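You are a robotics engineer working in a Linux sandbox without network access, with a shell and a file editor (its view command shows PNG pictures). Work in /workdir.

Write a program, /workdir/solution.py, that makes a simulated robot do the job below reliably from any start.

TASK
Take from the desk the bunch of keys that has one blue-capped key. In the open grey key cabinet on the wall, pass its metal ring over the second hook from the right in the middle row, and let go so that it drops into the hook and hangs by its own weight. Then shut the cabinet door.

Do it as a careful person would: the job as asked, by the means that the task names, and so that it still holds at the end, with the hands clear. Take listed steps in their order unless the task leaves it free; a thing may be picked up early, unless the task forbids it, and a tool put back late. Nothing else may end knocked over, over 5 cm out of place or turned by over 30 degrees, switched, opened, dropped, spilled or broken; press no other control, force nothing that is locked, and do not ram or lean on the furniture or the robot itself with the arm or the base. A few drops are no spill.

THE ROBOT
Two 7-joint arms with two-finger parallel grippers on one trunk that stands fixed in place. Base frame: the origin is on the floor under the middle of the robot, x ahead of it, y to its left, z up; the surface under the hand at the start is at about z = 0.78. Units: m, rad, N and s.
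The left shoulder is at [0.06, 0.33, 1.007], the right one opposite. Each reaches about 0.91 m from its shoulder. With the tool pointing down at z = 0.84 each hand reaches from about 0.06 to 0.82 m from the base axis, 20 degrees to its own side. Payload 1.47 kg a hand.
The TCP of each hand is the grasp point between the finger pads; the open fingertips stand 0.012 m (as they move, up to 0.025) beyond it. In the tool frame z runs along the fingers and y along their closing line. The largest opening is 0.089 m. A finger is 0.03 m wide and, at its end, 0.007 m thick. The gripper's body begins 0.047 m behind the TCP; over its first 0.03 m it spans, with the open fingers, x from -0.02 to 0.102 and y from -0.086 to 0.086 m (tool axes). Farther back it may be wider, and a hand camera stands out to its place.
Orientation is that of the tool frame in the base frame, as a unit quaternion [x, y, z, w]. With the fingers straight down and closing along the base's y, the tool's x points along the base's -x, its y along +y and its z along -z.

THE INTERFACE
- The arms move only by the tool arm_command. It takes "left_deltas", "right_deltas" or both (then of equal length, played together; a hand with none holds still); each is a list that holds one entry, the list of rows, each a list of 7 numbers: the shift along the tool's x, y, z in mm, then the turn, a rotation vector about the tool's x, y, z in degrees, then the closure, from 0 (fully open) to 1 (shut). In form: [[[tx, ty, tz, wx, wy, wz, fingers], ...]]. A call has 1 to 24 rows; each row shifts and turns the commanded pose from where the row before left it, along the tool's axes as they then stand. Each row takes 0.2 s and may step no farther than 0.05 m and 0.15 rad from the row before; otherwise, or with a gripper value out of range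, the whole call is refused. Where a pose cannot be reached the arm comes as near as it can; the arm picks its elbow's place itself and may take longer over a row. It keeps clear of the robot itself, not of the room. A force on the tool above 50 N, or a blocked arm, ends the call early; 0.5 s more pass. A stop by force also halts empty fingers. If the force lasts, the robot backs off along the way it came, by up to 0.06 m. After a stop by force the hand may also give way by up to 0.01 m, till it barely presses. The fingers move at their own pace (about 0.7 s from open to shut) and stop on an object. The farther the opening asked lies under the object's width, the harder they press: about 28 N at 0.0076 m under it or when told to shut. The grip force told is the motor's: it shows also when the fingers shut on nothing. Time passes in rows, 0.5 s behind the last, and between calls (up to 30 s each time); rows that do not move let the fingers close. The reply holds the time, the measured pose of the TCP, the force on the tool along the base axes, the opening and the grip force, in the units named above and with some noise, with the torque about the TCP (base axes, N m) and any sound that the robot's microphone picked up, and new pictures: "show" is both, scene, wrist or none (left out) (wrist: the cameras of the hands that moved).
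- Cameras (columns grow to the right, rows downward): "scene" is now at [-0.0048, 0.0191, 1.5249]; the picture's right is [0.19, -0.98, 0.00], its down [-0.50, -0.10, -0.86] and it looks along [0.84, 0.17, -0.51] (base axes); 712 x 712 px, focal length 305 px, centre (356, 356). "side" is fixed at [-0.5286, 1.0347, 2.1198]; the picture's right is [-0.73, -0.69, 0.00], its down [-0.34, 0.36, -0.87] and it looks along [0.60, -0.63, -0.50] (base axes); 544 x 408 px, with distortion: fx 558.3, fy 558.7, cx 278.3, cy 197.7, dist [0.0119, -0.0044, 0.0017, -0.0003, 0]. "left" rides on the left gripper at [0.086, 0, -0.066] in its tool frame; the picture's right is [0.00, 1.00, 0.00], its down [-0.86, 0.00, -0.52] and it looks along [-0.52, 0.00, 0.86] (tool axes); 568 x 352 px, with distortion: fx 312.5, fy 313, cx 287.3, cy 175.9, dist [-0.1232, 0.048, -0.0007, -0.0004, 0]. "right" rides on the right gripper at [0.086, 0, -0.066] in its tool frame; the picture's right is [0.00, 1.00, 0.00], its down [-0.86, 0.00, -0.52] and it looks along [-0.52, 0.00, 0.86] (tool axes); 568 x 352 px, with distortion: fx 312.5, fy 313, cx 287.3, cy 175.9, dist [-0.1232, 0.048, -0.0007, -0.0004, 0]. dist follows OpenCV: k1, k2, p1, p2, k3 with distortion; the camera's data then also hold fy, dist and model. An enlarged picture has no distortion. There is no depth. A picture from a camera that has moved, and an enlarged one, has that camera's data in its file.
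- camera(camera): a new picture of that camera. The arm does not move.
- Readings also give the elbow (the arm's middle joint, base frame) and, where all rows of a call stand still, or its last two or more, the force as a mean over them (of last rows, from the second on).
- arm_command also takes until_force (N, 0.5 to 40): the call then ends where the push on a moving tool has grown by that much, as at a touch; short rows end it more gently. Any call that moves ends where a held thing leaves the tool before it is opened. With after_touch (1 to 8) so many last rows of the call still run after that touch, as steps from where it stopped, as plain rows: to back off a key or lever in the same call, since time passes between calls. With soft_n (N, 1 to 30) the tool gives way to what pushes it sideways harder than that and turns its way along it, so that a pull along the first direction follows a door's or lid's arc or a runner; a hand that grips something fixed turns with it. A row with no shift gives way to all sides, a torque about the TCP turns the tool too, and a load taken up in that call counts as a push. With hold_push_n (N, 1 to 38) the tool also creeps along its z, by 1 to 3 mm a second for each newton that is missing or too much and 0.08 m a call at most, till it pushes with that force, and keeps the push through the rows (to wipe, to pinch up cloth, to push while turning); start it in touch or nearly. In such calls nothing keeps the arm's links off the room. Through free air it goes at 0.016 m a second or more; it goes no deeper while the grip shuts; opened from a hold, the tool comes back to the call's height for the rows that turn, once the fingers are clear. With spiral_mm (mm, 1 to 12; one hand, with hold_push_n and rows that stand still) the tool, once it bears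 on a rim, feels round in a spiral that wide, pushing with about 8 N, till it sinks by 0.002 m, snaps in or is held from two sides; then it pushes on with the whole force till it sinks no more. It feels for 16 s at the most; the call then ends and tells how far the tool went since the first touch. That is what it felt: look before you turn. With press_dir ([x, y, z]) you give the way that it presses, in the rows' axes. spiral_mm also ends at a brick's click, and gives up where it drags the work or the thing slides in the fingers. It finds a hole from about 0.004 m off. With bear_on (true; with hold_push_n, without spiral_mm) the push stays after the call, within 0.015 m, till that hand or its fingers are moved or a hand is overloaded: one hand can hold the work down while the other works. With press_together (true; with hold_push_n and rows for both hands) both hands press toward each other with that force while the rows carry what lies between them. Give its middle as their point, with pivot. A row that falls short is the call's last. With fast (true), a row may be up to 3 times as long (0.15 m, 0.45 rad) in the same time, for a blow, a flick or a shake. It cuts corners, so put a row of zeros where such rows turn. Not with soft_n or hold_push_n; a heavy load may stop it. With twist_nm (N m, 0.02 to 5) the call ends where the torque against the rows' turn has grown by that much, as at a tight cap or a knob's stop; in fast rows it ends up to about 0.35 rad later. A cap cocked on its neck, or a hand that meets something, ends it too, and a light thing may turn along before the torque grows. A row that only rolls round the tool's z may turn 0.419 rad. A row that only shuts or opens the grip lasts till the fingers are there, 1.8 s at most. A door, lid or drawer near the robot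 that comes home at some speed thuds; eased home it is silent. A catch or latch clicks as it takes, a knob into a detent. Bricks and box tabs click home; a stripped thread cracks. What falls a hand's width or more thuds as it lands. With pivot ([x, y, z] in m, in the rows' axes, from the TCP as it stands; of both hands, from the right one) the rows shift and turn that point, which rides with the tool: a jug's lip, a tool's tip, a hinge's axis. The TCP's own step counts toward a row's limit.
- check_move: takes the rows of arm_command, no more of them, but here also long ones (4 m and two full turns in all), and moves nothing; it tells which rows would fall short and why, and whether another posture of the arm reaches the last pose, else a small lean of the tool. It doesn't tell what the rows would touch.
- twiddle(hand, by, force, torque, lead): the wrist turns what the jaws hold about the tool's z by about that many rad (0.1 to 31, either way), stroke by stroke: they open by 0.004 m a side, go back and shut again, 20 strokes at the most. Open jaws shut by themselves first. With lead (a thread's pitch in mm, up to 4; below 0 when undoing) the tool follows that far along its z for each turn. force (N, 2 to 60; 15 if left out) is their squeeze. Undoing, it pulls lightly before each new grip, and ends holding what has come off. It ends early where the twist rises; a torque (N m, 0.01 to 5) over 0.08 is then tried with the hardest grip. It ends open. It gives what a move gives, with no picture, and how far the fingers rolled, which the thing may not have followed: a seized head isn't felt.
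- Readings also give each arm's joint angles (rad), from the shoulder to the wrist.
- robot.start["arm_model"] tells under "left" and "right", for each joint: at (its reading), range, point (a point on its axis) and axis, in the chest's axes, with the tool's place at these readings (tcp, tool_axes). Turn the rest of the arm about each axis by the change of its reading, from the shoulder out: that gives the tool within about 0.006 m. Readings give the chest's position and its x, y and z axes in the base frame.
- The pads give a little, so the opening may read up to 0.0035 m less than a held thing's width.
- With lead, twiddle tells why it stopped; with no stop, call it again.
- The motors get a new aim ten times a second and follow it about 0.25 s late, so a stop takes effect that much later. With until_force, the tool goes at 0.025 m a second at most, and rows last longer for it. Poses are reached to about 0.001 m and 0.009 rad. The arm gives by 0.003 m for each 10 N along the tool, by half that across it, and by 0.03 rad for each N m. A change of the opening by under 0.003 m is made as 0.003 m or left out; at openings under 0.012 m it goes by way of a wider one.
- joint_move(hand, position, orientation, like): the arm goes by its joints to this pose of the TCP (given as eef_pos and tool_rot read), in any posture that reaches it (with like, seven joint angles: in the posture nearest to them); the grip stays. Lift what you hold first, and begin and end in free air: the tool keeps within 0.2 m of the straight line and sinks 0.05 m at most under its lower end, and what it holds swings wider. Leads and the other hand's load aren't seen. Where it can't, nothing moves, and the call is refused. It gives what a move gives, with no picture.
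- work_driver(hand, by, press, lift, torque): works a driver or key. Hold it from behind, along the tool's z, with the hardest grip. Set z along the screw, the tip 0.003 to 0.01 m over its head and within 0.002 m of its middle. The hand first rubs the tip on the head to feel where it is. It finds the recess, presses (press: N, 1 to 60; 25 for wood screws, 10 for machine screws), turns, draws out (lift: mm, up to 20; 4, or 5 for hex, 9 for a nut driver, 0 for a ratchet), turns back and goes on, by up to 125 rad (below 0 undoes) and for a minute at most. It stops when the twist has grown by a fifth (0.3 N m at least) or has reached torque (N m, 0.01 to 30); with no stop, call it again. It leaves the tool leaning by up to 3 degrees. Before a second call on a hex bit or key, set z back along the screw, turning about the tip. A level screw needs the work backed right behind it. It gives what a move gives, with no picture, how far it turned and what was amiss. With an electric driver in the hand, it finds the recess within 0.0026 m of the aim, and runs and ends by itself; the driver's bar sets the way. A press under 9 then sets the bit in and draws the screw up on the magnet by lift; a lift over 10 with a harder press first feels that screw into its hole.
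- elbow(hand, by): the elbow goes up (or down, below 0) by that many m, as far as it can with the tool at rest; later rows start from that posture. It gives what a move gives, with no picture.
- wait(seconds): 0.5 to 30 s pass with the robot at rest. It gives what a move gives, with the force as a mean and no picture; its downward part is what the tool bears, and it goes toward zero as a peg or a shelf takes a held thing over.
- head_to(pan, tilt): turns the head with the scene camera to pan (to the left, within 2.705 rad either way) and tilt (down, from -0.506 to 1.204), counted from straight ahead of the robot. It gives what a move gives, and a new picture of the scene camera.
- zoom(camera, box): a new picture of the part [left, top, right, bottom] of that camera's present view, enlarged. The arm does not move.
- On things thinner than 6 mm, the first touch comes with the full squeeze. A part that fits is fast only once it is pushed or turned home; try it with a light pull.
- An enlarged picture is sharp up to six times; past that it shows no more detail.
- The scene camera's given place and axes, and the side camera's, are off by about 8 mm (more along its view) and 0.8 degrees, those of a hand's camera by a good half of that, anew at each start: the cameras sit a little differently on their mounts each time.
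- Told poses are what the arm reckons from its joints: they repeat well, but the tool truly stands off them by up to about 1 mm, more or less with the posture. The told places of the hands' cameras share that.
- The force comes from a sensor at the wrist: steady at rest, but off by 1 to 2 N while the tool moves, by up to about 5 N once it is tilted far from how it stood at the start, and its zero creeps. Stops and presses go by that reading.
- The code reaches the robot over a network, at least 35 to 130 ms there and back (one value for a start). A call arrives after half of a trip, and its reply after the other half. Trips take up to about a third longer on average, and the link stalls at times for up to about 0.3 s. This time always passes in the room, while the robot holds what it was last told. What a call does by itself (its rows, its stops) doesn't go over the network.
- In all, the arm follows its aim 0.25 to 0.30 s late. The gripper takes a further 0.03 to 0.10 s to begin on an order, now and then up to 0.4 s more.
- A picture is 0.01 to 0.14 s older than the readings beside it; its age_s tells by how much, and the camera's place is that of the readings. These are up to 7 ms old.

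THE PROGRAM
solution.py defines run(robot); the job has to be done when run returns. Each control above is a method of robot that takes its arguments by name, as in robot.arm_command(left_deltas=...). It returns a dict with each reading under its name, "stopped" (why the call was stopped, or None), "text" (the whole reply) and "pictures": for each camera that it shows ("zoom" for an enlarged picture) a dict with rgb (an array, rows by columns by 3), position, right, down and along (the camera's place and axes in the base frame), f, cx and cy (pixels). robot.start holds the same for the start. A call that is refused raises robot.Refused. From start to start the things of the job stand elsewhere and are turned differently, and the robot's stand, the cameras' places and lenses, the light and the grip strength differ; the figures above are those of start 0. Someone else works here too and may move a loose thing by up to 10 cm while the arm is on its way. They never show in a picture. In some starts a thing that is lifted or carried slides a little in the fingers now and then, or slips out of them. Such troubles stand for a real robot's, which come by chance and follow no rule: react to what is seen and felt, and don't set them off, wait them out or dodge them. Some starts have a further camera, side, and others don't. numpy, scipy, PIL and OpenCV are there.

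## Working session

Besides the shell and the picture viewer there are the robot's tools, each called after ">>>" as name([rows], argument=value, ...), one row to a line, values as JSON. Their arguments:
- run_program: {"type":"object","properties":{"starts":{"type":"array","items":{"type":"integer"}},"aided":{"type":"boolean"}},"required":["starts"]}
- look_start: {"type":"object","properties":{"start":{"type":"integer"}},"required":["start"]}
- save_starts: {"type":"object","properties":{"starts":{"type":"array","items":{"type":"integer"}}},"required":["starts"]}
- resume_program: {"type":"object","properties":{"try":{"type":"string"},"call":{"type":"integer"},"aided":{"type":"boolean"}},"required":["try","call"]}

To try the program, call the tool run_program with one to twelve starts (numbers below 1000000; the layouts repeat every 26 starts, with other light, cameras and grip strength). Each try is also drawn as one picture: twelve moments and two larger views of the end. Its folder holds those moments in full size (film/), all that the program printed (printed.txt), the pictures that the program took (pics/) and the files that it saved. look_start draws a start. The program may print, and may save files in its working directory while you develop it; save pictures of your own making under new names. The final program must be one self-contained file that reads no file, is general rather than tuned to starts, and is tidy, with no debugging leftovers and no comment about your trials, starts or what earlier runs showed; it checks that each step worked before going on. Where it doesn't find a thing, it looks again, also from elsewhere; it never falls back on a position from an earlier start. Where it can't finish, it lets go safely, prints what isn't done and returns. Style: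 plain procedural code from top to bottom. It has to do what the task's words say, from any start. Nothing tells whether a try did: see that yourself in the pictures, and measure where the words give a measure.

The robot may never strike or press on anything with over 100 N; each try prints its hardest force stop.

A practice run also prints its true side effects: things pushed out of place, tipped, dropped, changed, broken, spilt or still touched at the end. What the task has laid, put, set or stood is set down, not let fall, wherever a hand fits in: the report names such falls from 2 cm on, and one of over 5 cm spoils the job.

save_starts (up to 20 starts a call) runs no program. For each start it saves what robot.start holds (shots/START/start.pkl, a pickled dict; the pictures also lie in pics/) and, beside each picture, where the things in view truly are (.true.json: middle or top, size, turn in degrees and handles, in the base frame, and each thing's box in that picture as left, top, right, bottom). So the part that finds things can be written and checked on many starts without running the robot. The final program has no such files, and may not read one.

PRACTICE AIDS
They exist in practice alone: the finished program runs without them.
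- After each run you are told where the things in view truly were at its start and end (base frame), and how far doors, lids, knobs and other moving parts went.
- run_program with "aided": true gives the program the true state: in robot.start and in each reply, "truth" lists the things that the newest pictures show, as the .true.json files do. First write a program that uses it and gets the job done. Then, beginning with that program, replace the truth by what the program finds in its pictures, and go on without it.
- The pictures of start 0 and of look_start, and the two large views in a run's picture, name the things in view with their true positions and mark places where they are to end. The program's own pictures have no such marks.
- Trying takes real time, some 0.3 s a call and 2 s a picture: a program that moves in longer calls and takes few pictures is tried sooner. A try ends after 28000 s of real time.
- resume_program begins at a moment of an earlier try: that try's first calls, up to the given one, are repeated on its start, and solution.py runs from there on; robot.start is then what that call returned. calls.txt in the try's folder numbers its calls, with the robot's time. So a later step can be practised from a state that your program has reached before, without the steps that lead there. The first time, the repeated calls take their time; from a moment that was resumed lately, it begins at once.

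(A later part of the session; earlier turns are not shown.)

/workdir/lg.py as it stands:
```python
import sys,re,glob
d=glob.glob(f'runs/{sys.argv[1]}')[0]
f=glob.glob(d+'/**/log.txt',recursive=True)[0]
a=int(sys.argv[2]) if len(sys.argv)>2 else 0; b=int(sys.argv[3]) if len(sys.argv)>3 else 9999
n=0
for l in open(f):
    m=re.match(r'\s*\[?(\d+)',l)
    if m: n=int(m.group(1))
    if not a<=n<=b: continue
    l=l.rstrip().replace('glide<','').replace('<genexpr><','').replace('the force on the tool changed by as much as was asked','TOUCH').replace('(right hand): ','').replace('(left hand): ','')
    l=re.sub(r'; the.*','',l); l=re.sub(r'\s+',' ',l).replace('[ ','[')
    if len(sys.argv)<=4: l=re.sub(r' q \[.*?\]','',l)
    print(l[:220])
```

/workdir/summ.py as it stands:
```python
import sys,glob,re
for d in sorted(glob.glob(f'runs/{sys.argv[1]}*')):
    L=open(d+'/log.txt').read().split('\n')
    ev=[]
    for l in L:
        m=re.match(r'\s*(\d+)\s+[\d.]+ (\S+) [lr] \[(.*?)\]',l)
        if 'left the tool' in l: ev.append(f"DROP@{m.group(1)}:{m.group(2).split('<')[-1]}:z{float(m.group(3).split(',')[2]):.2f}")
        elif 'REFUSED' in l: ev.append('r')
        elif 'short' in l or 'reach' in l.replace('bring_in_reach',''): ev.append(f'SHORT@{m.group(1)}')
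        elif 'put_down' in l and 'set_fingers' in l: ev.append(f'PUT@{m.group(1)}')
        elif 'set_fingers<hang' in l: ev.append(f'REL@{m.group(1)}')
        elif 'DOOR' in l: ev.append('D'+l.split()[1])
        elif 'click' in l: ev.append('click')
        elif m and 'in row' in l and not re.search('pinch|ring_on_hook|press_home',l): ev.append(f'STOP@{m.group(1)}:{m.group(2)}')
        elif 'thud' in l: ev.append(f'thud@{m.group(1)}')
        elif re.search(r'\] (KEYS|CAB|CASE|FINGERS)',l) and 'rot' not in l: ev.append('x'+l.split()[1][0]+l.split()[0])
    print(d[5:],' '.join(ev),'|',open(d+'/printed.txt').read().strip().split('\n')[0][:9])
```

>>> run_program(starts=[6,0,8,30,27,33], aided=true)

```text
start 6: the program ran to its end; ended at 112 s after 57 calls; force stops 0; side effects: none; picture: runs/014_start6/film.png
truly, at the start (base frame, m): bunch of keys middle [0.369, 0.032, 0.783], turned 19.0 degrees; middle fourth key hook top [0.816, 0.047, 1.388], turned -90.0 degrees; key cabinet door middle [0.613, 0.28, 1.38], turned to 105.0 degrees (shut 0.0, open 105.0); alarm test key middle [0.405, 0.402, 0.806], slid to -0.0 (shut 0.0, open 0.002)
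truly, at the end (base frame, m): bunch of keys middle [0.816, 0.047, 1.358], turned 171.0 degrees; middle fourth key hook top [0.816, 0.047, 1.388], turned -90.0 degrees; key cabinet door middle [0.768, 0.099, 1.38], turned to -0.0 degrees (shut 0.0, open 105.0); mug middle [0.378, -0.674, 0.896], turned -130.0 degrees; alarm test key middle [0.405, 0.402, 0.806], slid to -0.0 (shut 0.0, open 0.002); carbon monoxide alarm middle [0.425, 0.43, 0.792], turned -90.0 degrees; alarm battery flap middle [0.457, 0.43, 0.805], turned to -0.0 degrees (shut 0.0, open 110.0); alkaline battery middle [0.449, 0.428, 0.791], turned -90.0 degrees; new key card middle [0.42, -0.38, 0.781], turned -82.0 degrees; pen middle [0.41, 0.6, 0.785], turned -20.0 degrees; kettle lid middle [0.601, -0.685, 1.065], turned to -0.0 degrees (shut 0.0, open 82.0); key card middle [0.39, -0.24, 0.781], turned -104.0 degrees; tea bag middle [0.39, -0.77, 0.854], turned -75.0 degrees; kettle switch middle [0.503, -0.737, 0.888], turned to 0.0 degrees (shut 0.0, open 14.0); erase key middle [0.566, -0.386, 0.804], slid to -0.0 (shut 0.0, open 0.002)
truly, parts that move: key cabinet door turns from 0 (shut) to 105 (open) degrees: 105 at the start, -0 to 105 on the way, -0 at the end; alarm test key slides from 0 (shut) to 2 (open) mm: -0 at the start, -0 to -0 on the way, -0 at the end; alarm battery flap turns from 0 (shut) to 110 (open) degrees: -0 at the start, -0 to -0 on the way, -0 at the end; terminal OK key slides from 0 (shut) to 2 (open) mm: -0 at the start, -0 to -0 on the way, -0 at the end; terminal 0 key slides from 0 (shut) to 2 (open) mm: -0 at the start, -0 to -0 on the way, -0 at the end; terminal C key slides from 0 (shut) to 2 (open) mm: -0 at the start, -0 to -0 on the way, -0 at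 the end; terminal 9 key slides from 0 (shut) to 2 (open) mm: -0 at the start, -0 to -0 on the way, -0 at the end; terminal 8 key slides from 0 (shut) to 2 (open) mm: -0 at the start, -0 to -0 on the way, -0 at the end
Done: the keys hang on their hook and the cabinet door is shut.
cal {'right': array([ 4.5, -1.3, -2.1])} calls 56 time 112.2

start 0: the program ran to its end; ended at 126 s after 63 calls; force stops 0; side effects: none; picture: runs/014_start0/film.png
truly, at the start (base frame, m): bunch of keys middle [0.355, -0.195, 0.783], turned -29.0 degrees; middle fourth key hook top [0.866, 0.047, 1.388], turned -90.0 degrees; key cabinet door middle [0.663, 0.28, 1.38], turned to 105.0 degrees (shut 0.0, open 105.0); alarm test key middle [0.455, 0.402, 0.806], slid to -0.0 (shut 0.0, open 0.002)
truly, at the end (base frame, m): bunch of keys middle [0.863, 0.046, 1.358], turned 167.0 degrees; middle fourth key hook top [0.866, 0.047, 1.388], turned -90.0 degrees; key cabinet door middle [0.818, 0.099, 1.38], turned to -0.0 degrees (shut 0.0, open 105.0); mug middle [0.428, -0.674, 0.896], turned -130.0 degrees; alarm test key middle [0.455, 0.402, 0.806], slid to -0.0 (shut 0.0, open 0.002); carbon monoxide alarm middle [0.475, 0.43, 0.792], turned -90.0 degrees; alarm battery flap middle [0.507, 0.43, 0.805], turned to -0.0 degrees (shut 0.0, open 110.0); new key card middle [0.47, -0.38, 0.781], turned -82.0 degrees; alkaline battery middle [0.499, 0.428, 0.791], turned -90.0 degrees; pen middle [0.46, 0.6, 0.785], turned -20.0 degrees; key card middle [0.44, -0.24, 0.781], turned -104.0 degrees; tea bag middle [0.44, -0.77, 0.854], turned -75.0 degrees
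truly, parts that move: key cabinet door turns from 0 (shut) to 105 (open) degrees: 105 at the start, -0 to 105 on the way, -0 at the end; alarm test key slides from 0 (shut) to 2 (open) mm: -0 at the start, -0 to -0 on the way, -0 at the end; terminal C key slides from 0 (shut) to 2 (open) mm: -0 at the start, -0 to -0 on the way, -0 at the end; terminal 0 key slides from 0 (shut) to 2 (open) mm: -0 at the start, -0 to -0 on the way, -0 at the end; terminal 7 key slides from 0 (shut) to 2 (open) mm: -0 at the start, -0 to -0 on the way, -0 at the end; terminal OK key slides from 0 (shut) to 2 (open) mm: -0 at the start, -0 to -0 on the way, -0 at the end; terminal 8 key slides from 0 (shut) to 2 (open) mm: -0 at the start, -0 to -0 on the way, -0 at the end; terminal 4 key slides from 0 (shut) to 2 (open) mm: -0 at the start, -0 to -0 on the way, -0 at the end
Done: the keys hang on their hook and the cabinet door is shut.
cal {'left': array([-4.1,  3.4,  7.6])} calls 63 time 126.2

start 8: the program ran to its end; ended at 120 s after 69 calls; force stops 0; side effects: none; picture: runs/014_start8/film.png
truly, at the start (base frame, m): bunch of keys middle [0.343, 0.015, 0.783], turned 148.0 degrees; middle fourth key hook top [0.766, -0.053, 1.388], turned -90.0 degrees; key cabinet door middle [0.563, 0.18, 1.38], turned to 105.0 degrees (shut 0.0, open 105.0); right code wheel middle [0.713, 0.39, 1.308], turned to 0.0 degrees (shut 0.0, open 300.0); middle code wheel middle [0.713, 0.45, 1.308], turned to 0.0 degrees (shut 0.0, open 300.0); key safe door middle [0.723, 0.449, 1.283], turned to 0.0 degrees (shut 0.0, open 110.0); alarm test key middle [0.355, 0.302, 0.806], slid to -0.0 (shut 0.0, open 0.002); alarm battery flap middle [0.407, 0.33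, 0.805], turned to -0.0 degrees (shut 0.0, open 110.0); left code wheel middle [0.713, 0.51, 1.308], turned to 0.0 degrees (shut 0.0, open 300.0); carbon monoxide alarm middle [0.375, 0.33, 0.792], turned -90.0 degrees; alkaline battery middle [0.399, 0.328, 0.791], turned -90.0 degrees; key card middle [0.34, -0.34, 0.781], turned -104.0 degrees
truly, at the end (base frame, m): bunch of keys middle [0.768, -0.052, 1.357], turned 143.0 degrees; middle fourth key hook top [0.766, -0.053, 1.388], turned -90.0 degrees; key cabinet door middle [0.718, -0.001, 1.38], turned to -0.0 degrees (shut 0.0, open 105.0); pen middle [0.36, 0.5, 0.785], turned -20.0 degrees; new key card middle [0.37, -0.48, 0.781], turned -82.0 degrees; alarm test key middle [0.355, 0.302, 0.806], slid to -0.0 (shut 0.0, open 0.002); key card middle [0.34, -0.34, 0.781], turned -104.0 degrees; carbon monoxide alarm middle [0.375, 0.33, 0.792], turned -90.0 degrees; alarm battery flap middle [0.407, 0.33, 0.805], turned to -0.0 degrees (shut 0.0, open 110.0); alkaline battery middle [0.399, 0.328, 0.791], turned -90.0 degrees; mug middle [0.328, -0.774, 0.896], turned -130.0 degrees; erase key middle [0.516, -0.486, 0.804], slid to -0.0 (shut 0.0, open 0.002); guest registration card middle [0.37, 0.66, 0.78], turned -86.0 degrees; write key middle [0.55, -0.486, 0.804], slid to -0.0 (shut 0.0, open 0.002); kettle lid middle [0.551, -0.785, 1.065], turned to -0.0 degrees (shut 0.0, open 82.0); nights dial middle [0.615, -0.47, 0.857], turned to 0.0 degrees (shut 0.0, open 200.0)
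truly, parts that move: key cabinet door turns from 0 (shut) to 105 (open) degrees: 105 at the start, -0 to 105 on the way, -0 at the end; right code wheel turns from 0 (shut) to 300 (open) degrees: 0 at the start, 0 to 0 on the way, 0 at the end; middle code wheel turns from 0 (shut) to 300 (open) degrees: 0 at the start, 0 to 0 on the way, 0 at the end; key safe door turns from 0 (shut) to 110 (open) degrees: 0 at the start, 0 to 0 on the way, 0 at the end; alarm test key slides from 0 (shut) to 2 (open) mm: -0 at the start, -0 to -0 on the way, -0 at the end; alarm battery flap turns from 0 (shut) to 110 (open) degrees: -0 at the start, -0 to -0 on the way, -0 at the end; left code wheel turns from 0 (shut) to 300 (open) degrees: 0 at the start, 0 to 0 on the way, 0 at the end; terminal C key slides from 0 (shut) to 2 (open) mm: -0 at the start, -0 to -0 on the way, -0 at the end
Done: the keys hang on their hook and the cabinet door is shut.
cal {'right': array([ 1.6, -1.5, -2. ])} calls 68 time 119.9

start 30: the program ran to its end; ended at 425 s after 182 calls; force stops 1, the hardest at 73 N; side effects: key cabinet door1 is still touched; picture: runs/014_start30/film.png
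truly, at the start (base frame, m): bunch of keys middle [0.254, -0.012, 0.783], turned -122.0 degrees; middle fourth key hook top [0.766, -0.003, 1.388], turned -90.0 degrees; key cabinet door middle [0.563, 0.23, 1.38], turned to 105.0 degrees (shut 0.0, open 105.0); right code wheel middle [0.713, 0.44, 1.308], turned to 0.0 degrees (shut 0.0, open 300.0); alarm test key middle [0.355, 0.352, 0.806], slid to -0.0 (shut 0.0, open 0.002); middle code wheel middle [0.713, 0.5, 1.308], turned to 0.0 degrees (shut 0.0, open 300.0); key safe door middle [0.723, 0.499, 1.283], turned to 0.0 degrees (shut 0.0, open 110.0); alarm battery flap middle [0.407, 0.38, 0.805], turned to -0.0 degrees (shut 0.0, open 110.0); carbon monoxide alarm middle [0.375, 0.38, 0.792], turned -90.0 degrees; alkaline battery middle [0.399, 0.378, 0.791], turned -90.0 degrees
truly, at the end (base frame, m): bunch of keys middle [0.759, 0.229, 0.783], turned -77.0 degrees; middle fourth key hook top [0.766, -0.003, 1.388], turned -90.0 degrees; key cabinet door middle [0.563, 0.23, 1.38], turned to 105.0 degrees (shut 0.0, open 105.0); print key middle [0.565, 0.125, 0.867], slid to -0.0 (shut 0.0, open 0.002); printer power key middle [0.565, 0.18, 0.867], slid to -0.0 (shut 0.0, open 0.002); printer cover middle [0.635, 0.15, 0.87], turned to -0.0 degrees (shut 0.0, open 100.0); label printer middle [0.565, 0.15, 0.822], turned -90.0 degrees; label printer plug middle [0.796, 0.15, 0.91], turned -90.0 degrees; terminal 1 key middle [0.524, -0.071, 0.816], slid to -0.0 (shut 0.0, open 0.002); terminal 4 key middle [0.499, -0.071, 0.816], slid to -0.0 (shut 0.0, open 0.002); terminal 7 key middle [0.474, -0.071, 0.816], slid to -0.0 (shut 0.0, open 0.002); terminal C key middle [0.449, -0.071,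 0.816], slid to -0.0 (shut 0.0, open 0.002); terminal 2 key middle [0.524, -0.1, 0.816], slid to -0.0 (shut 0.0, open 0.002); terminal 5 key middle [0.499, -0.1, 0.816], slid to -0.0 (shut 0.0, open 0.002); terminal 8 key middle [0.474, -0.1, 0.816], slid to -0.0 (shut 0.0, open 0.002); terminal 0 key middle [0.449, -0.1, 0.816], slid to -0.0 (shut 0.0, open 0.002)
truly, parts that move: key cabinet door turns from 0 (shut) to 105 (open) degrees: 105 at the start, 105 to 105 on the way, 105 at the end; right code wheel turns from 0 (shut) to 300 (open) degrees: 0 at the start, 0 to 0 on the way, 0 at the end; alarm test key slides from 0 (shut) to 2 (open) mm: -0 at the start, -0 to -0 on the way, -0 at the end; middle code wheel turns from 0 (shut) to 300 (open) degrees: 0 at the start, 0 to 0 on the way, 0 at the end; key safe door turns from 0 (shut) to 110 (open) degrees: 0 at the start, 0 to 0 on the way, 0 at the end; alarm battery flap turns from 0 (shut) to 110 (open) degrees: -0 at the start, -0 to -0 on the way, -0 at the end; terminal 0 key slides from 0 (shut) to 2 (open) mm: -0 at the start, -0 to -0 on the way, -0 at the end; terminal C key slides from 0 (shut) to 2 (open) mm: -0 at the start, -0 to -0 on the way, -0 at the end
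Not done: the keys do not hang on their hook, and the cabinet door was left open.
cal {'right': array([1.3, 3.6, 3.6])} calls 179 time 424.5

start 27: the program ran to its end; ended at 122 s after 65 calls; force stops 0; side effects: none; picture: runs/014_start27/film.png
truly, at the start (base frame, m): bunch of keys middle [0.289, -0.099, 0.783], turned -39.0 degrees; middle fourth key hook top [0.766, -0.053, 1.388], turned -90.0 degrees; key cabinet door middle [0.563, 0.18, 1.38], turned to 105.0 degrees (shut 0.0, open 105.0); right code wheel middle [0.713, 0.39, 1.308], turned to 0.0 degrees (shut 0.0, open 300.0); middle code wheel middle [0.713, 0.45, 1.308], turned to 0.0 degrees (shut 0.0, open 300.0); key safe door middle [0.723, 0.449, 1.283], turned to 0.0 degrees (shut 0.0, open 110.0); alarm test key middle [0.355, 0.302, 0.806], slid to -0.0 (shut 0.0, open 0.002); alarm battery flap middle [0.407, 0.33, 0.805], turned to -0.0 degrees (shut 0.0, open 110.0); left code wheel middle [0.713, 0.51, 1.308], turned to 0.0 degrees (shut 0.0, open 300.0); carbon monoxide alarm middle [0.375, 0.33, 0.792], turned -90.0 degrees; alkaline battery middle [0.399, 0.328, 0.791], turned -90.0 degrees; key card middle [0.34, -0.34, 0.781], turned -104.0 degrees
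truly, at the end (base frame, m): bunch of keys middle [0.764, -0.053, 1.358], turned 119.0 degrees; middle fourth key hook top [0.766, -0.053, 1.388], turned -90.0 degrees; key cabinet door middle [0.718, -0.001, 1.38], turned to -0.0 degrees (shut 0.0, open 105.0); pen middle [0.36, 0.5, 0.785], turned -20.0 degrees; new key card middle [0.37, -0.48, 0.781], turned -82.0 degrees; alarm test key middle [0.355, 0.302, 0.806], slid to -0.0 (shut 0.0, open 0.002); carbon monoxide alarm middle [0.375, 0.33, 0.792], turned -90.0 degrees; key card middle [0.34, -0.34, 0.781], turned -104.0 degrees; alarm battery flap middle [0.407, 0.33, 0.805], turned to -0.0 degrees (shut 0.0, open 110.0); alkaline battery middle [0.399, 0.328, 0.791], turned -90.0 degrees; mug middle [0.328, -0.774, 0.896], turned -130.0 degrees; erase key middle [0.516, -0.486, 0.804], slid to -0.0 (shut 0.0, open 0.002); guest registration card middle [0.37, 0.66, 0.78], turned -86.0 degrees; write key middle [0.55, -0.486, 0.804], slid to -0.0 (shut 0.0, open 0.002); kettle lid middle [0.551, -0.785, 1.065], turned to -0.0 degrees (shut 0.0, open 82.0); nights dial middle [0.615, -0.47, 0.857], turned to 0.0 degrees (shut 0.0, open 200.0)
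truly, parts that move: key cabinet door turns from 0 (shut) to 105 (open) degrees: 105 at the start, -0 to 105 on the way, -0 at the end; right code wheel turns from 0 (shut) to 300 (open) degrees: 0 at the start, 0 to 0 on the way, 0 at the end; middle code wheel turns from 0 (shut) to 300 (open) degrees: 0 at the start, 0 to 0 on the way, 0 at the end; key safe door turns from 0 (shut) to 110 (open) degrees: 0 at the start, 0 to 0 on the way, 0 at the end; alarm test key slides from 0 (shut) to 2 (open) mm: -0 at the start, -0 to -0 on the way, -0 at the end; alarm battery flap turns from 0 (shut) to 110 (open) degrees: -0 at the start, -0 to -0 on the way, -0 at the end; left code wheel turns from 0 (shut) to 300 (open) degrees: 0 at the start, 0 to 0 on the way, 0 at the end; terminal C key slides from 0 (shut) to 2 (open) mm: -0 at the start, -0 to -0 on the way, -0 at the end
Done: the keys hang on their hook and the cabinet door is shut.
cal {'right': array([ 1. , -0.4, -0.3])} calls 64 time 121.4

start 33: the program ran to its end; ended at 103 s after 55 calls; force stops 0; side effects: none; picture: runs/014_start33/film.png
truly, at the start (base frame, m): bunch of keys middle [0.298, -0.085, 0.783], turned -179.0 degrees; middle fourth key hook top [0.816, -0.103, 1.388], turned -90.0 degrees; key cabinet door middle [0.613, 0.13, 1.38], turned to 105.0 degrees (shut 0.0, open 105.0); alarm test key middle [0.405, 0.252, 0.806], slid to -0.0 (shut 0.0, open 0.002); right code wheel middle [0.763, 0.34, 1.308], turned to 0.0 degrees (shut 0.0, open 300.0); alarm battery flap middle [0.457, 0.28, 0.805], turned to -0.0 degrees (shut 0.0, open 110.0); middle code wheel middle [0.763, 0.4, 1.308], turned to 0.0 degrees (shut 0.0, open 300.0)
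truly, at the end (base frame, m): bunch of keys middle [0.814, -0.103, 1.358], turned 107.0 degrees; middle fourth key hook top [0.816, -0.103, 1.388], turned -90.0 degrees; key cabinet door middle [0.768, -0.051, 1.38], turned to -0.0 degrees (shut 0.0, open 105.0); pen middle [0.41, 0.45, 0.785], turned -20.0 degrees; key card middle [0.39, -0.39, 0.781], turned -104.0 degrees; new key card middle [0.42, -0.53, 0.781], turned -82.0 degrees; guest registration card middle [0.42, 0.61, 0.78], turned -86.0 degrees; alarm test key middle [0.405, 0.252, 0.806], slid to -0.0 (shut 0.0, open 0.002); carbon monoxide alarm middle [0.425, 0.28, 0.792], turned -90.0 degrees; alarm battery flap middle [0.457, 0.28, 0.805], turned to -0.0 degrees (shut 0.0, open 110.0); alkaline battery middle [0.449, 0.278, 0.791], turned -90.0 degrees; mug middle [0.378, -0.824, 0.896], turned -130.0 degrees; erase key middle [0.566, -0.536, 0.804], slid to -0.0 (shut 0.0, open 0.002)
truly, parts that move: key cabinet door turns from 0 (shut) to 105 (open) degrees: 105 at the start, -0 to 105 on the way, -0 at the end; alarm test key slides from 0 (shut) to 2 (open) mm: -0 at the start, -0 to -0 on the way, -0 at the end; right code wheel turns from 0 (shut) to 300 (open) degrees: 0 at the start, 0 to 0 on the way, 0 at the end; alarm battery flap turns from 0 (shut) to 110 (open) degrees: -0 at the start, -0 to -0 on the way, -0 at the end; middle code wheel turns from 0 (shut) to 300 (open) degrees: 0 at the start, 0 to 0 on the way, 0 at the end; terminal C key slides from 0 (shut) to 2 (open) mm: -0 at the start, -0 to -0 on the way, -0 at the end; terminal 0 key slides from 0 (shut) to 2 (open) mm: -0 at the start, -0 to -0 on the way, -0 at the end; terminal 7 key slides from 0 (shut) to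 2 (open) mm: -0 at the start, -0 to -0 on the way, -0 at the end
Done: the keys hang on their hook and the cabinet door is shut.
cal {'right': array([0.3, 1.3, 1.7])} calls 55 time 103.1
```

```bash
cd /workdir && python3 summ.py 014 && python3 lg.py 014_start30 0 200 q | grep -v "^ \[.*KEYS 0\.[0-3][0-9]/0.4 [0-9.]*s$" | cut -c1-235 | sed -n 1,140p
```

```text
014_start0 xK[5] xK[5] xK[5] xK[5] xK[7] xK[7] xK[7] xK[7] xK[7] xK[9] xK[9] xK[9] xK[9] xK[9] xK[11] xK[11] xK[11] xK[11] xK[11] REL@37 D105.5 D28.1 click D-1.5 | Done: the
014_start27 xK[11] r REL@38 D105.2 D29.1 click D0.6 | Done: the
014_start30 xK[11] xK[14] xK[14] xK[14] xK[14] xK[14] r DROP@32:carry:z1.39 xK[37] xK[37] xK[37] xK[37] xK[37] xK[39] xK[39] xK[39] xK[39] xK[39] xK[41] xK[41] xK[41] xK[41] xK[41] xK[43] xK[43] xK[43] xK[43] xK[43] xK[45] xK[45] xK[45] xK[45] xK[45] xK[47] xK[47] xK[47] xK[47] xK[47] xK[49] xK[49] xK[49] xK[49] xK[49] xK[49] xK[49] xK[49] xK[51] xK[51] xK[51] xK[51] xK[51] xK[51] xK[51] xK[51] xK[51] xK[51] xK[53] xK[53] xK[53] xK[53] xK[53] xK[53] xK[53] xK[53] xK[53] xK[53] xK[55] xK[55] xK[55] xK[55] xK[55] xK[55] xK[55] xK[55] xK[55] xK[55] xK[57] xK[57] xK[57] xK[57] xK[57] xK[57] xK[57] xK[57] xK[57] xK[57] xK[59] xK[59] xK[59] xK[59] xK[59] xK[59] xK[59] xK[59] xK[59] xK[59] xK[62] xK[62] xK[62] xK[62] xK[62] xK[62] xK[62] xK[62] xK[62] xK[62] xK[62] xK[62] xK[62] r STOP@68:glide<<genexpr><travel<park STOP@69:glide<<genexpr><travel<park xK[73] xK[73] xK[73] xK[73] xK[73] xK[75] xK[75] xK[75] xK[75] xK[75] xK[77] xK[77] xK[77] xK[77] xK[77] xK[79] xK[79] xK[79] xK[79] xK[79] xK[81] xK[81] xK[81] xK[81] xK[81] xK[83] xK[83] xK[83] xK[83] xK[83] xK[85] xK[85] xK[85] xK[85] xK[85] xK[85] xK[85] xK[87] xK[87] xK[87] xK[87] xK[87] xK[87] xK[87] xK[87] xK[87] xK[87] xK[89] xK[89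] xK[89] xK[89] xK[89] xK[89] xK[89] xK[89] xK[89] xK[89] xK[91] xK[91] xK[91] xK[91] xK[91] xK[91] xK[91] xK[91] xK[91] xK[91] xK[93] xK[93] xK[93] xK[93] xK[93] xK[93] xK[93] xK[93] xK[93] xK[93] xK[95] xK[95] xK[95] xK[95] xK[95] xK[95] xK[95] xK[95] xK[95] xK[95] xK[98] xK[98] xK[98] xK[98] xK[98] xK[98] xK[98] xK[98] xK[98] xK[98] xK[98] xK[98] xK[98] xK[98] xK[98] STOP@104:glide<<genexpr><travel<park STOP@105:glide<<genexpr><travel<park xK[109] xK[109] xK[109] xK[109] xK[109] xK[111] xK[111] xK[111] xK[111] xK[111] xK[113] xK[113] xK[113] xK[113] xK[115] xK[115] xK[115] xK[115] xK[115] xK[117] xK[117] xK[117] xK[117] xK[117] xK[119] xK[119] xK[119] xK[119] xK[119] xK[121] xK[121] xK[121] xK[121] xK[121] xK[121] xK[123] xK[123] xK[123] xK[123] xK[123] xK[123] xK[123] xK[123] xK[125] xK[125] xK[125] xK[125] xK[125] xK[125] xK[125] xK[125] xK[125] xK[125] xK[127] xK[127] xK[127] xK[127] xK[127] xK[127] xK[127] xK[127] xK[127] xK[127] xK[129] xK[129] xK[129] xK[129] xK[129] xK[129] xK[129] xK[129] xK[129] xK[129] xK[131] xK[131] xK[131] xK[131] xK[131] xK[131] xK[131] xK[131] xK[131] xK[131] xK[134] xK[134] xK[134] xK[134] xK[134] xK[134] xK[134] xK[134] xK[134] xK[134] xK[134] xK[134] xK[134] xK[134] xK[134] r STOP@140:glide<<genexpr><travel<park STOP@141:glide<<genexpr><travel<park xK[145] xK[145] xK[145] xK[145] xK[145] xK[147] xK[147] xK[147] xK[147] xK[147] xK[149] xK[149] xK[149] xK[149] xK[149] xK[151] xK[151] xK[151] xK[151] xK[153] xK[153] xK[153] xK[153] xK[153] xK[155] xK[155] xK[155] xK[155] xK[155] xK[157] xK[157] xK[157] xK[157] xK[157] xK[157] xK[159] xK[159] xK[159] xK[159] xK[159] xK[159] xK[159] xK[159] xK[159] xK[161] xK[161] xK[161] xK[161] xK[161] xK[161] xK[161] xK[161] xK[161] xK[161] xK[163] xK[163] xK[163] xK[163] xK[163] xK[163] xK[163] xK[163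] xK[163] xK[163] xK[165] xK[165] xK[165] xK[165] xK[165] xK[165] xK[165] xK[165] xK[165] xK[165] xK[167] xK[167] xK[167] xK[167] xK[167] xK[167] xK[167] xK[167] xK[167] xK[167] xK[170] xK[170] xK[170] xK[170] xK[170] xK[170] xK[170] xK[170] xK[170] xK[170] xK[170] xK[170] xK[170] xK[170] STOP@176:glide<<genexpr><travel<park STOP@177:glide<<genexpr><travel<park | Not done:
014_start33 REL@29 D105.1 D27.5 click D-1.2 | Done: the
014_start6 r REL@30 D105.5 D27.6 click D0.4 | Done: the
014_start8 thud@18 r REL@42 D105.0 D28.9 click D-0.8 | Done: the
 [1] CASE 0.68/0.5 3.6s [769.4 -9.6 1398.3] rot [0.5 -0.6 -2.6] ERR [3.4 -6.6 10.3]
 [2] CAB 0.67/0.45 1.2s [771.7 -9.6 1397.1] rot [0.8 -1.1 0.1] ERR [5.7 -6.6 9.1]
 3 6.4 travel<park l [0.2599, 0.4602, 1.1196] F [0.4, -0.2, 0.2] w 0.0148 g 0.1 q [1.3 -1.4 -0.5 2.1 -0.7 2.3 -2.4]
 [5] KEYS 0.57/0.4 1.5s [270.3 -2.2 782.3] rot [2.1 0.5 -120.4] ERR [5.2 -9.1 2.1]
 6 11.4 travel<pick_up r [0.3204, -0.0992, 1.0499] F [0.3, 0.4, 0.6] w 0.0148 g 0.1 q [1.1 -0.5 -0.3 2.2 -0.2 1.4 -2.3]
 7 14.6 by_joints<swing<pick_up r [0.2563, -0.0254, 0.9157] F [-0.4, 0.2, -0.2] w 0.0148 g 0.0 q [0.3 -0.4 0.7 2.5 0.3 1. -0.3]
 [8] FINGERS 0.99/0.75 0.3s [260.1 -26.1 912.1] rot [156.2 89.4 0. ]
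 [8] KEYS 0.56/0.4 0.5s [265.7 8.2 779.2] rot [-3.9 0.1 -120.6] ERR [0.8 1.6 0.8]
 9 16.2 pick_up r [0.2398, -0.0359, 0.8971] F [-0.1, 0.0, 0.2] w 0.0148 g 0.1 q [0.3 -0.4 0.7 2.6 0.4 0.9 -0.3]
 10 19.6 pick_up r [0.239, -0.0367, 0.8284] F [-0.4, 0.0, 0.1] w 0.0148 g 0.1 q [0.2 -0.2 0.8 2.7 0.3 0.7 -0.2]
 12 21.0 pick_up r [0.2395, -0.0359, 0.9165] F [-0.3, 0.1, 0.0] w 0.0148 g 0.1 q [0.3 -0.5 0.7 2.5 0.3 1. -0.3]
 13 22.0 by_joints<swing<pick_up r [0.2519, -0.0144, 0.9166] F [-0.5, -0.1, 0.0] w 0.0148 g 0.0 q [0.3 -0.4 0.7 2.5 0.3 1. -0.2]
 15 25.8 nudge<pick_up r [0.2824, 0.0368, 0.9972] F [0.0, 0.1, -0.1] w 0.0148 g 0.1 q [0.2 -0.2 0.8 2.1 0.2 1.2 -0.1]
 [16] KEYS 0.48/0.4 0.6s [279.7 109.4 787.5] rot [-1.6 6.1 -110.4] ERR [3.3 2.8 7.3]
 17 27.6 by_joints<swing<pick_up r [0.2701, 0.084, 0.9211] F [-0.2, 0.3, 0.1] w 0.0148 g 0.1 q [0.3 0.1 0.9 2.1 -0.1 1. -0.1]
 [18] KEYS 0.50/0.4 1.0s [278.3 108.4 779.9] rot [-6.3 -3.8 -113. ] ERR [0.9 2.8 2.7]
 19 29.1 pick_up r [0.2589, 0.0613, 0.8998] F [-0.4, 0.8, -0.2] w 0.0148 g 0.1 q [0.2 -0. 0.9 2.3 0. 0.9 -0.1]
 20 32.4 pick_up r [0.2564, 0.0608, 0.8325] F [-0.2, 0.5, 0.0] w 0.0148 g 0.0 q [0.3 0.2 0.8 2.3 -0.2 0.7 0.1]
 [21] KEYS 0.60/0.4 0.2s [276.4 106.6 779. ] rot [-1.7 -1. -112.1] ERR [-0.7 0.5 0.1] inhand [-1. 1.6 27. ] [0.3 -1.5 1.2]
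 22 33.8 pinch<pick_up r [0.2574, 0.0581, 0.8176] F [-0.4, -0.2, -0.1] w 0.0148 g 0.0 q [0.3 0.2 0.8 2.4 -0.2 0.7 0.1]
 23 36.6 pinch<pick_up r [0.2572, 0.0588, 0.8054] F [-0.5, 0.3, 0.4] w 0.0148 g 0.0 q [0.3 0.2 0.8 2.4 -0.3 0.6 0.1] in row 11 TOUCH
 [24] KEYS 0.59/0.4 1.1s [276.5 107. 780.7] rot [0.9 -0.9 -112. ] ERR [-0.8 0.8 1.1] inhand [0. -0.6 -0.1] [1. 0.3 -0.2]
 25 38.1 nudge<pinch<pick_up r [0.2573, 0.0589, 0.8054] F [-0.6, 0.2, 0.0] w 0.0148 g 0.0 q [0.3 0.2 0.8 2.4 -0.3 0.6 0.1]
 26 39.3 set_fingers<pinch<pick_up r [0.2572, 0.0589, 0.8054] F [-0.5, 0.6, -0.3] w 0.0088 g 27.8 q [0.3 0.2 0.8 2.4 -0.3 0.6 0.1]
 27 40.7 pinch<pick_up r [0.2571, 0.0582, 0.9058] F [-0.5, 0.2, -0.5] w 0.0088 g 28.0 q [0.2 -0.1 0.8 2.3 0.1 0.9 -0.1]
REFUSED call it found no way there; nothing moved
 28 42.8 by_joints<swing<carry r [0.3201, 0.0412, 0.9743] F [-0.3, 0.6, -0.7] w 0.0088 g 27.9 q [0.7 -0.4 0.4 2.8 0.4 -0.1 -0.3]
 29 44.7 by_joints<swing<carry r [0.3617, 0.03, 1.0197] F [-0.4, 0.3, -0.3] w 0.0088 g 28.1 q [-0. -0.1 0.9 2.9 -0.1 -1. 0.1]
 30 46.9 by_joints<swing<carry r [0.6013, -0.0152, 1.3959] F [0.1, -0.6, -0.8] w 0.0068 g 17.4 q [-1. -0.5 1.3 1.8 0. -0.1 0.4]
 [31] CAB 0.41/0.22 0.9s [766.6 -2.3 1391.2] rot [-0.2 -0.5 0.1] ERR [0.6 0.7 3.2]
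 [31] KEYS 0.51/0.4 1.2s [628. -2.6 1443.1] rot [129.6 1.2 -124.2] inhand [-5.6 -11.2 6.7] [12.5 2.5 0.2]
 32 48.7 carry r [0.6072, -0.0146, 1.3924] F [0.7, -0.3, -0.2] w 0.0 g 22.9 q [-1. -0.5 1.3 1.8 0. -0.1 0.4] in row 1 the held thing left the tool
 33 50.0 nudge<withdraw r [0.5917, -0.0149, 1.3925] F [0.5, 0.1, -0.4] w 0.0148 g 0.0 q [-0.9 -0.5 1.2 1.8 0. -0.1 0.4]
 34 52.5 by_joints<swing<withdraw r [0.3908, -0.0103, 1.0] F [-0.2, 0.3, -0.3] w 0.0148 g 0.1 q [-0.2 -0.1 0.9 2. 0.1 1.2 -0.1]
 35 56.6 travel<park r [0.2591, -0.4596, 1.1202] F [-0.5, 0.6, -0.2] w 0.0148 g 0.1 q [-0.3 -0.8 -0.2 2.2 -0.1 1.7 -1.2]
 [49] KEYS 0.45/0.4 0.9s [293. -236.3 865.5] rot [0.8 -14.3 -42.4]
 [49] KEYS 0.45/0.4 1.2s [294.1 -236.9 863.7] rot [0.3 -14.8 -42.8]
 60 118.7 travel<find_keys r [0.3197, -0.1009, 1.0498] F [-0.4, 0.2, -0.4] w 0.0148 g 0.0 q [-0.1 -0.6 0.6 2.2 0.3 1.4 -0.4]
 61 121.5 by_joints<swing<find_keys r [0.3717, -0.0111, 0.9794] F [0.9, 0.1, -0.9] w 0.0148 g 0.0 q [0. -0.5 0.9 2.6 -0.4 0.5 1.3]
 [62] KEYS 0.41/0.4 0.5s [551.1 -271.1 812.6] rot [6.1 28.6 -160.2]
 [62] KEYS 0.44/0.4 0.5s [528.5 -240.5 856.2] rot [7.4 26.5 -152.7]
 63 131.2 by_joints<swing<find_keys r [0.5211, -0.0101, 0.9801] F [0.2, 0.0, -1.3] w 0.0148 g 0.2 q [-0.1 0. 0.8 2.2 -1.1 0.6 1.5]
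 [64] KEYS 0.46/0.4 0.5s [752.7 251.1 780. ] rot [3.6 6.4 -69.9] ERR [1.3 1.4 -2.1]
 65 136.4 travel<park r [0.2605, -0.4601, 1.1195] F [-0.9, 0.4, 0.0] w 0.0148 g 0.0 q [0.1 -0.9 -0.4 2.2 -0.3 1.8 -0.2]
 66 139.3 travel<pick_up l [0.3193, 0.0994, 1.0501] F [-0.6, 0.0, -0.2] w 0.0148 g 0.0 q [1.8 -0.7 -0.8 2.2 -0.5 1.5 -2. ]
REFUSED call it found no way there; nothing moved
 67 143.4 by_joints<swing<pick_up l [0.5883, 0.165, 0.9676] F [0.3, -0.3, -0.8] w 0.0148 g 0.1 q [0.2 0.2 0.2 1.8 -0.4 1.1 0.6] the arm was blocked (forearm on something outside)
 68 144.4 travel<park l [0.5794, 0.1667, 0.9687] F [0.2, -0.7, -0.7] w 0.0148 g 0.1 q [0.2 0.2 0.2 1.9 -0.4 1. 0.6] in row 2 the arm was blocked
 69 145.2 travel<park l [0.5746, 0.1676, 0.9684] F [0.4, -0.6, -0.4] w 0.0148 g 0.0 q [0.2 0.2 0.2 1.9 -0.4 1. 0.6] in row 2 the arm was blocked
 70 147.7 by_joints<swing<withdraw r [0.392, -0.0098, 1.0001] F [-0.2, 0.2, -0.2] w 0.0148 g 0.0 q [-0.1 -0.1 0.9 2. 0.1 1.2 -0.1]
 71 151.1 travel<park r [0.2598, -0.4605, 1.1212] F [-0.5, 0.4, -0.7] w 0.0148 g 0.2 q [-0.2 -0.8 -0.2 2.2 -0.1 1.7 -1.2]
 [85] KEYS 0.45/0.4 0.8s [293.9 -236.6 864.2] rot [5.7 -13.8 -39. ]
 [85] KEYS 0.45/0.4 0.4s [294.4 -237.3 863.3] rot [-0.3 -15.1 -42.8]
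 [85] KEYS 0.42/0.4 0.6s [484. -302.3 813.5] rot [5.7 -4.1 -34.2]
 96 211.5 travel<find_keys r [0.3214, -0.0991, 1.0506] F [-0.2, 0.6, -0.2] w 0.0148 g 0.1 q [-0.1 -0.6 0.7 2.2 0.4 1.4 -0.4]
 97 214.3 by_joints<swing<find_keys r [0.3719, -0.0105, 0.9799] F [0.4, 0.0, -0.5] w 0.0148 g 0.1 q [0.1 -0.5 0.9 2.6 -0.5 0.5 1.3]
 99 224.3 by_joints<swing<find_keys r [0.5215, -0.0097, 0.98] F [0.4, -0.5, -1.1] w 0.0148 g 0.0 q [-0.1 0. 0.8 2.2 -1.1 0.6 1.5]
 [100] KEYS 0.46/0.4 0.6s [753.6 250.6 779.1] rot [-1.3 4.9 -72.7] ERR [1.3 0.7 -1.5]
101 228.7 travel<park r [0.2587, -0.4597, 1.1188] F [-0.5, 0.7, 0.1] w 0.0148 g 0.0 q [0.1 -0.9 -0.4 2.2 -0.3 1.7 -0.2]
102 231.6 travel<pick_up l [0.3213, 0.1007, 1.0495] F [0.0, 0.0, 0.2] w 0.0148 g 0.1 q [0.3 -0.5 0.3 2.2 0.1 1.4 0.7]
103 234.0 by_joints<swing<pick_up<bring_in_reach l [0.5838, 0.0712, 1.073] F [-0.7, 0.4, 0.6] w 0.0148 g 0.1 q [0.3 0.4 0.2 1.2 0.1 1.5 1.4] the arm was blocked
104 234.9 travel<park l [0.5778, 0.0724, 1.0705] F [-0.2, 0.0, 0.8] w 0.0148 g 0.1 q [0.3 0.4 0.2 1.3 0.1 1.5 1.4] in row 2 the arm was blocked
105 235.8 travel<park l [0.5694, 0.0752, 1.0685] F [0.2, -0.1, 0.5] w 0.0148 g 0.0 q [0.3 0.3 0.2 1.4 0.1 1.5 1.4] in row 2 the arm was blocked
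106 238.9 by_joints<swing<withdraw r [0.3921, -0.0106, 0.9997] F [-0.5, 0.6, 0.0] w 0.0148 g 0.1 q [-0.1 -0.1 0.9 2. 0.1 1.2 -0. ]
107 243.1 travel<park r [0.2618, -0.4586, 1.1207] F [-0.8, 0.6, -0.6] w 0.0148 g 0.0 q [-0.3 -0.8 -0.2 2.2 -0.1 1.7 -1.2]
 [113] KEYS 0.41/0.4 0.6s [661.1 198.1 779.5] rot [-1.7 -8.3 -101. ]
 [121] KEYS 0.45/0.4 0.6s [292.8 -236.3 866. ] rot [1.6 -14. -41.2]
 [121] KEYS 0.45/0.4 0.6s [295.9 -237.9 860.8] rot [4.8 -14.5 -39.2]
 [121] KEYS 0.42/0.4 0.5s [484.1 -302.6 813.2] rot [5.8 -3.2 -33.9]
 [121] KEYS 0.40/0.4 0.6s [448.8 -282.4 857.2] rot [10.8 2.1 -35.5]
 [123] KEYS 0.43/0.4 0.6s [627. 120.8 813.5] rot [7.7 -8.2 73.8]
 [123] KEYS 0.41/0.4 0.5s [581.9 112.1 860.1] rot [4.1 3.3 85.5]
 [125] KEYS 0.40/0.4 0.9s
132 305.4 travel<find_keys r [0.3184, -0.1013, 1.0506] F [-0.7, 0.7, -0.2] w 0.0148 g 0.0 q [-0.1 -0.6 0.6 2.2 0.4 1.4 -0.4]
133 308.3 by_joints<swing<find_keys r [0.372, -0.01, 0.9802] F [0.1, -0.2, -1.5] w 0.0148 g 0.0 q [0. -0.5 0.9 2.6 -0.5 0.5 1.3]
135 318.2 by_joints<swing<find_keys r [0.5219, -0.0102, 0.9803] F [0.0, -0.2, -0.9] w 0.0148 g 0.0 q [-0.1 0. 0.8 2.2 -1.1 0.6 1.6]
 [136] KEYS 0.59/0.4 0.5s [753.9 251. 778.8] rot [0.6 0.6 -72.8] ERR [1.4 1.1 -1. ]
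137 322.6 travel<park r [0.2617, -0.461, 1.1189] F [-0.6, 0.2, -0.9] w 0.0148 g 0.1 q [0.1 -0.9 -0.4 2.2 -0.3 1.7 -0.2]
138 324.9 travel<pick_up l [0.3195, 0.1005, 1.0505] F [0.1, 0.2, 0.4] w 0.0148 g 0.1 q [0.4 -0.5 0.3 2.2 0.1 1.4 1.5]
REFUSED call it found no way there; nothing moved
139 326.6 by_joints<swing<pick_up l [0.4628, 0.1128, 1.0309] F [-0.2, -0.4, 1.0] w 0.0148 g 0.0 q [0.4 -0.1 0. 1.9 0.1 1.3 1.6] the force on the tool passed its limit at 73 N (the readings are from
140 327.7 travel<park l [0.4422, 0.1252, 1.0341] F [-0.5, 0.0, 0.5] w 0.0148 g 0.1 q [0.4 -0.2 0. 2. 0.1 1.3 1.5] in row 3 the arm was blocked (forearm on something outside)
141 328.6 travel<park l [0.436, 0.1297, 1.0338] F [-0.1, 0.4, 0.4] w 0.0148 g 0.0 q [0.4 -0.2 0. 2. 0.1 1.3 1.5] in row 2 the arm was blocked
142 330.9 by_joints<swing<withdraw r [0.392, -0.0097, 0.9999] F [-0.5, 0.5, -0.1] w 0.0148 g 0.1 q [-0.1 -0.1 0.9 2. 0.1 1.2 -0. ]
143 334.3 travel<park r [0.2595, -0.4616, 1.1193] F [-0.9, 0.9, -0.2] w 0.0148 g 0.0 q [-0.2 -0.8 -0.2 2.2 -0.1 1.7 -1.2]
 [151] KEYS 0.66/0.4 0.4s [958.7 167.6 785.9] rot [13.8 59.2 141.1]
 [157] KEYS 0.41/0.4 0.6s [325.9 -255.2 817.6] rot [2.3 5.3 -42.9]
 [157] KEYS 0.46/0.4 0.5s [293.7 -236.9 864.3] rot [4. -14. -39.6]
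 [157] KEYS 0.41/0.4 0.6s [326.2 -255.4 817. ] rot [2.4 5.2 -42.9]
 [157] KEYS 0.46/0.4 0.8s [294.2 -237.2 863.4] rot [3.7 -14.3 -39.7]
 [159] KEYS 0.40/0.4 1.2s
 [159] KEYS 0.40/0.4 0.9s
 [159] KEYS 0.40/0.4 0.8s [581.9 111.9 860. ] rot [2.6 3.5 85.5]
168 395.8 travel<find_keys r [0.3192, -0.0992, 1.0497] F [-0.8, 0.4, -0.3] w 0.0148 g 0.1 q [-0.1 -0.6 0.7 2.2 0.4 1.4 -0.4]
169 398.7 by_joints<swing<find_keys r [0.3717, -0.0099, 0.9798] F [0.3, -0.5, -0.9] w 0.0148 g 0.0 q [0. -0.5 0.9 2.6 -0.4 0.5 1.3]
 [170] KEYS 0.40/0.4 0.5s [551.5 -271.4 812.5] rot [6.4 28.6 -160.1]
171 407.9 by_joints<swing<find_keys r [0.522, -0.01, 0.9801] F [0.2, -0.2, -1.2] w 0.0148 g 0.1 q [-0.1 0. 0.8 2.2 -1.1 0.6 1.5]
 [172] KEYS 0.48/0.4 1.5s [754. 252.1 778.9] rot [1.5 4. -72.8] ERR [1.5 2.1 -2.1]
173 412.4 travel<park r [0.2599, -0.4594, 1.1196] F [-0.6, 0.4, -0.6] w 0.0148 g 0.0 q [0.1 -0.9 -0.4 2.2 -0.3 1.7 -0.2]
174 414.0 travel<pick_up l [0.3201, 0.0998, 1.0504] F [0.1, 0.4, 0.3] w 0.0148 g 0.1 q [0.5 -0.5 0.2 2.2 0.1 1.4 1.8]
175 416.1 by_joints<swing<pick_up<bring_in_reach l [0.5636, 0.0895, 1.068] F [-1.0, 0.2, 0.8] w 0.0148 g 0.1 q [0.3 0.3 0.1 1.4 0. 1.5 1.9] the arm was blocked
176 417.1 travel<park l [0.5482, 0.0927, 1.0656] F [-0.4, -0.2, 0.4] w 0.0148 g 0.1 q [0.3 0.2 0.1 1.5 0.1 1.4 1.9] in row 3 the arm was blocked (forearm on something outside)
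177 418.0 travel<park l [0.5393, 0.0951, 1.0631] F [-0.3, -0.4, 0.4] w 0.0148 g 0.2 q [0.3 0.2 0.1 1.5 0.1 1.4 1.9] in row 2 the arm was blocked
178 420.3 by_joints<swing<withdraw r [0.392, -0.0103, 1.0004] F [-0.2, 0.3, -0.4] w 0.0148 g 0.0 q [-0.1 -0.1 0.9 2. 0.1 1.2 -0. ]
179 424.5 travel<park r [0.26, -0.4597, 1.1172] F [-0.7, 0.6, -0.3] w 0.0148 g 0.1 q [-0.3 -0.8 -0.2 2.2 -0.1 1.7 -1.2]
```

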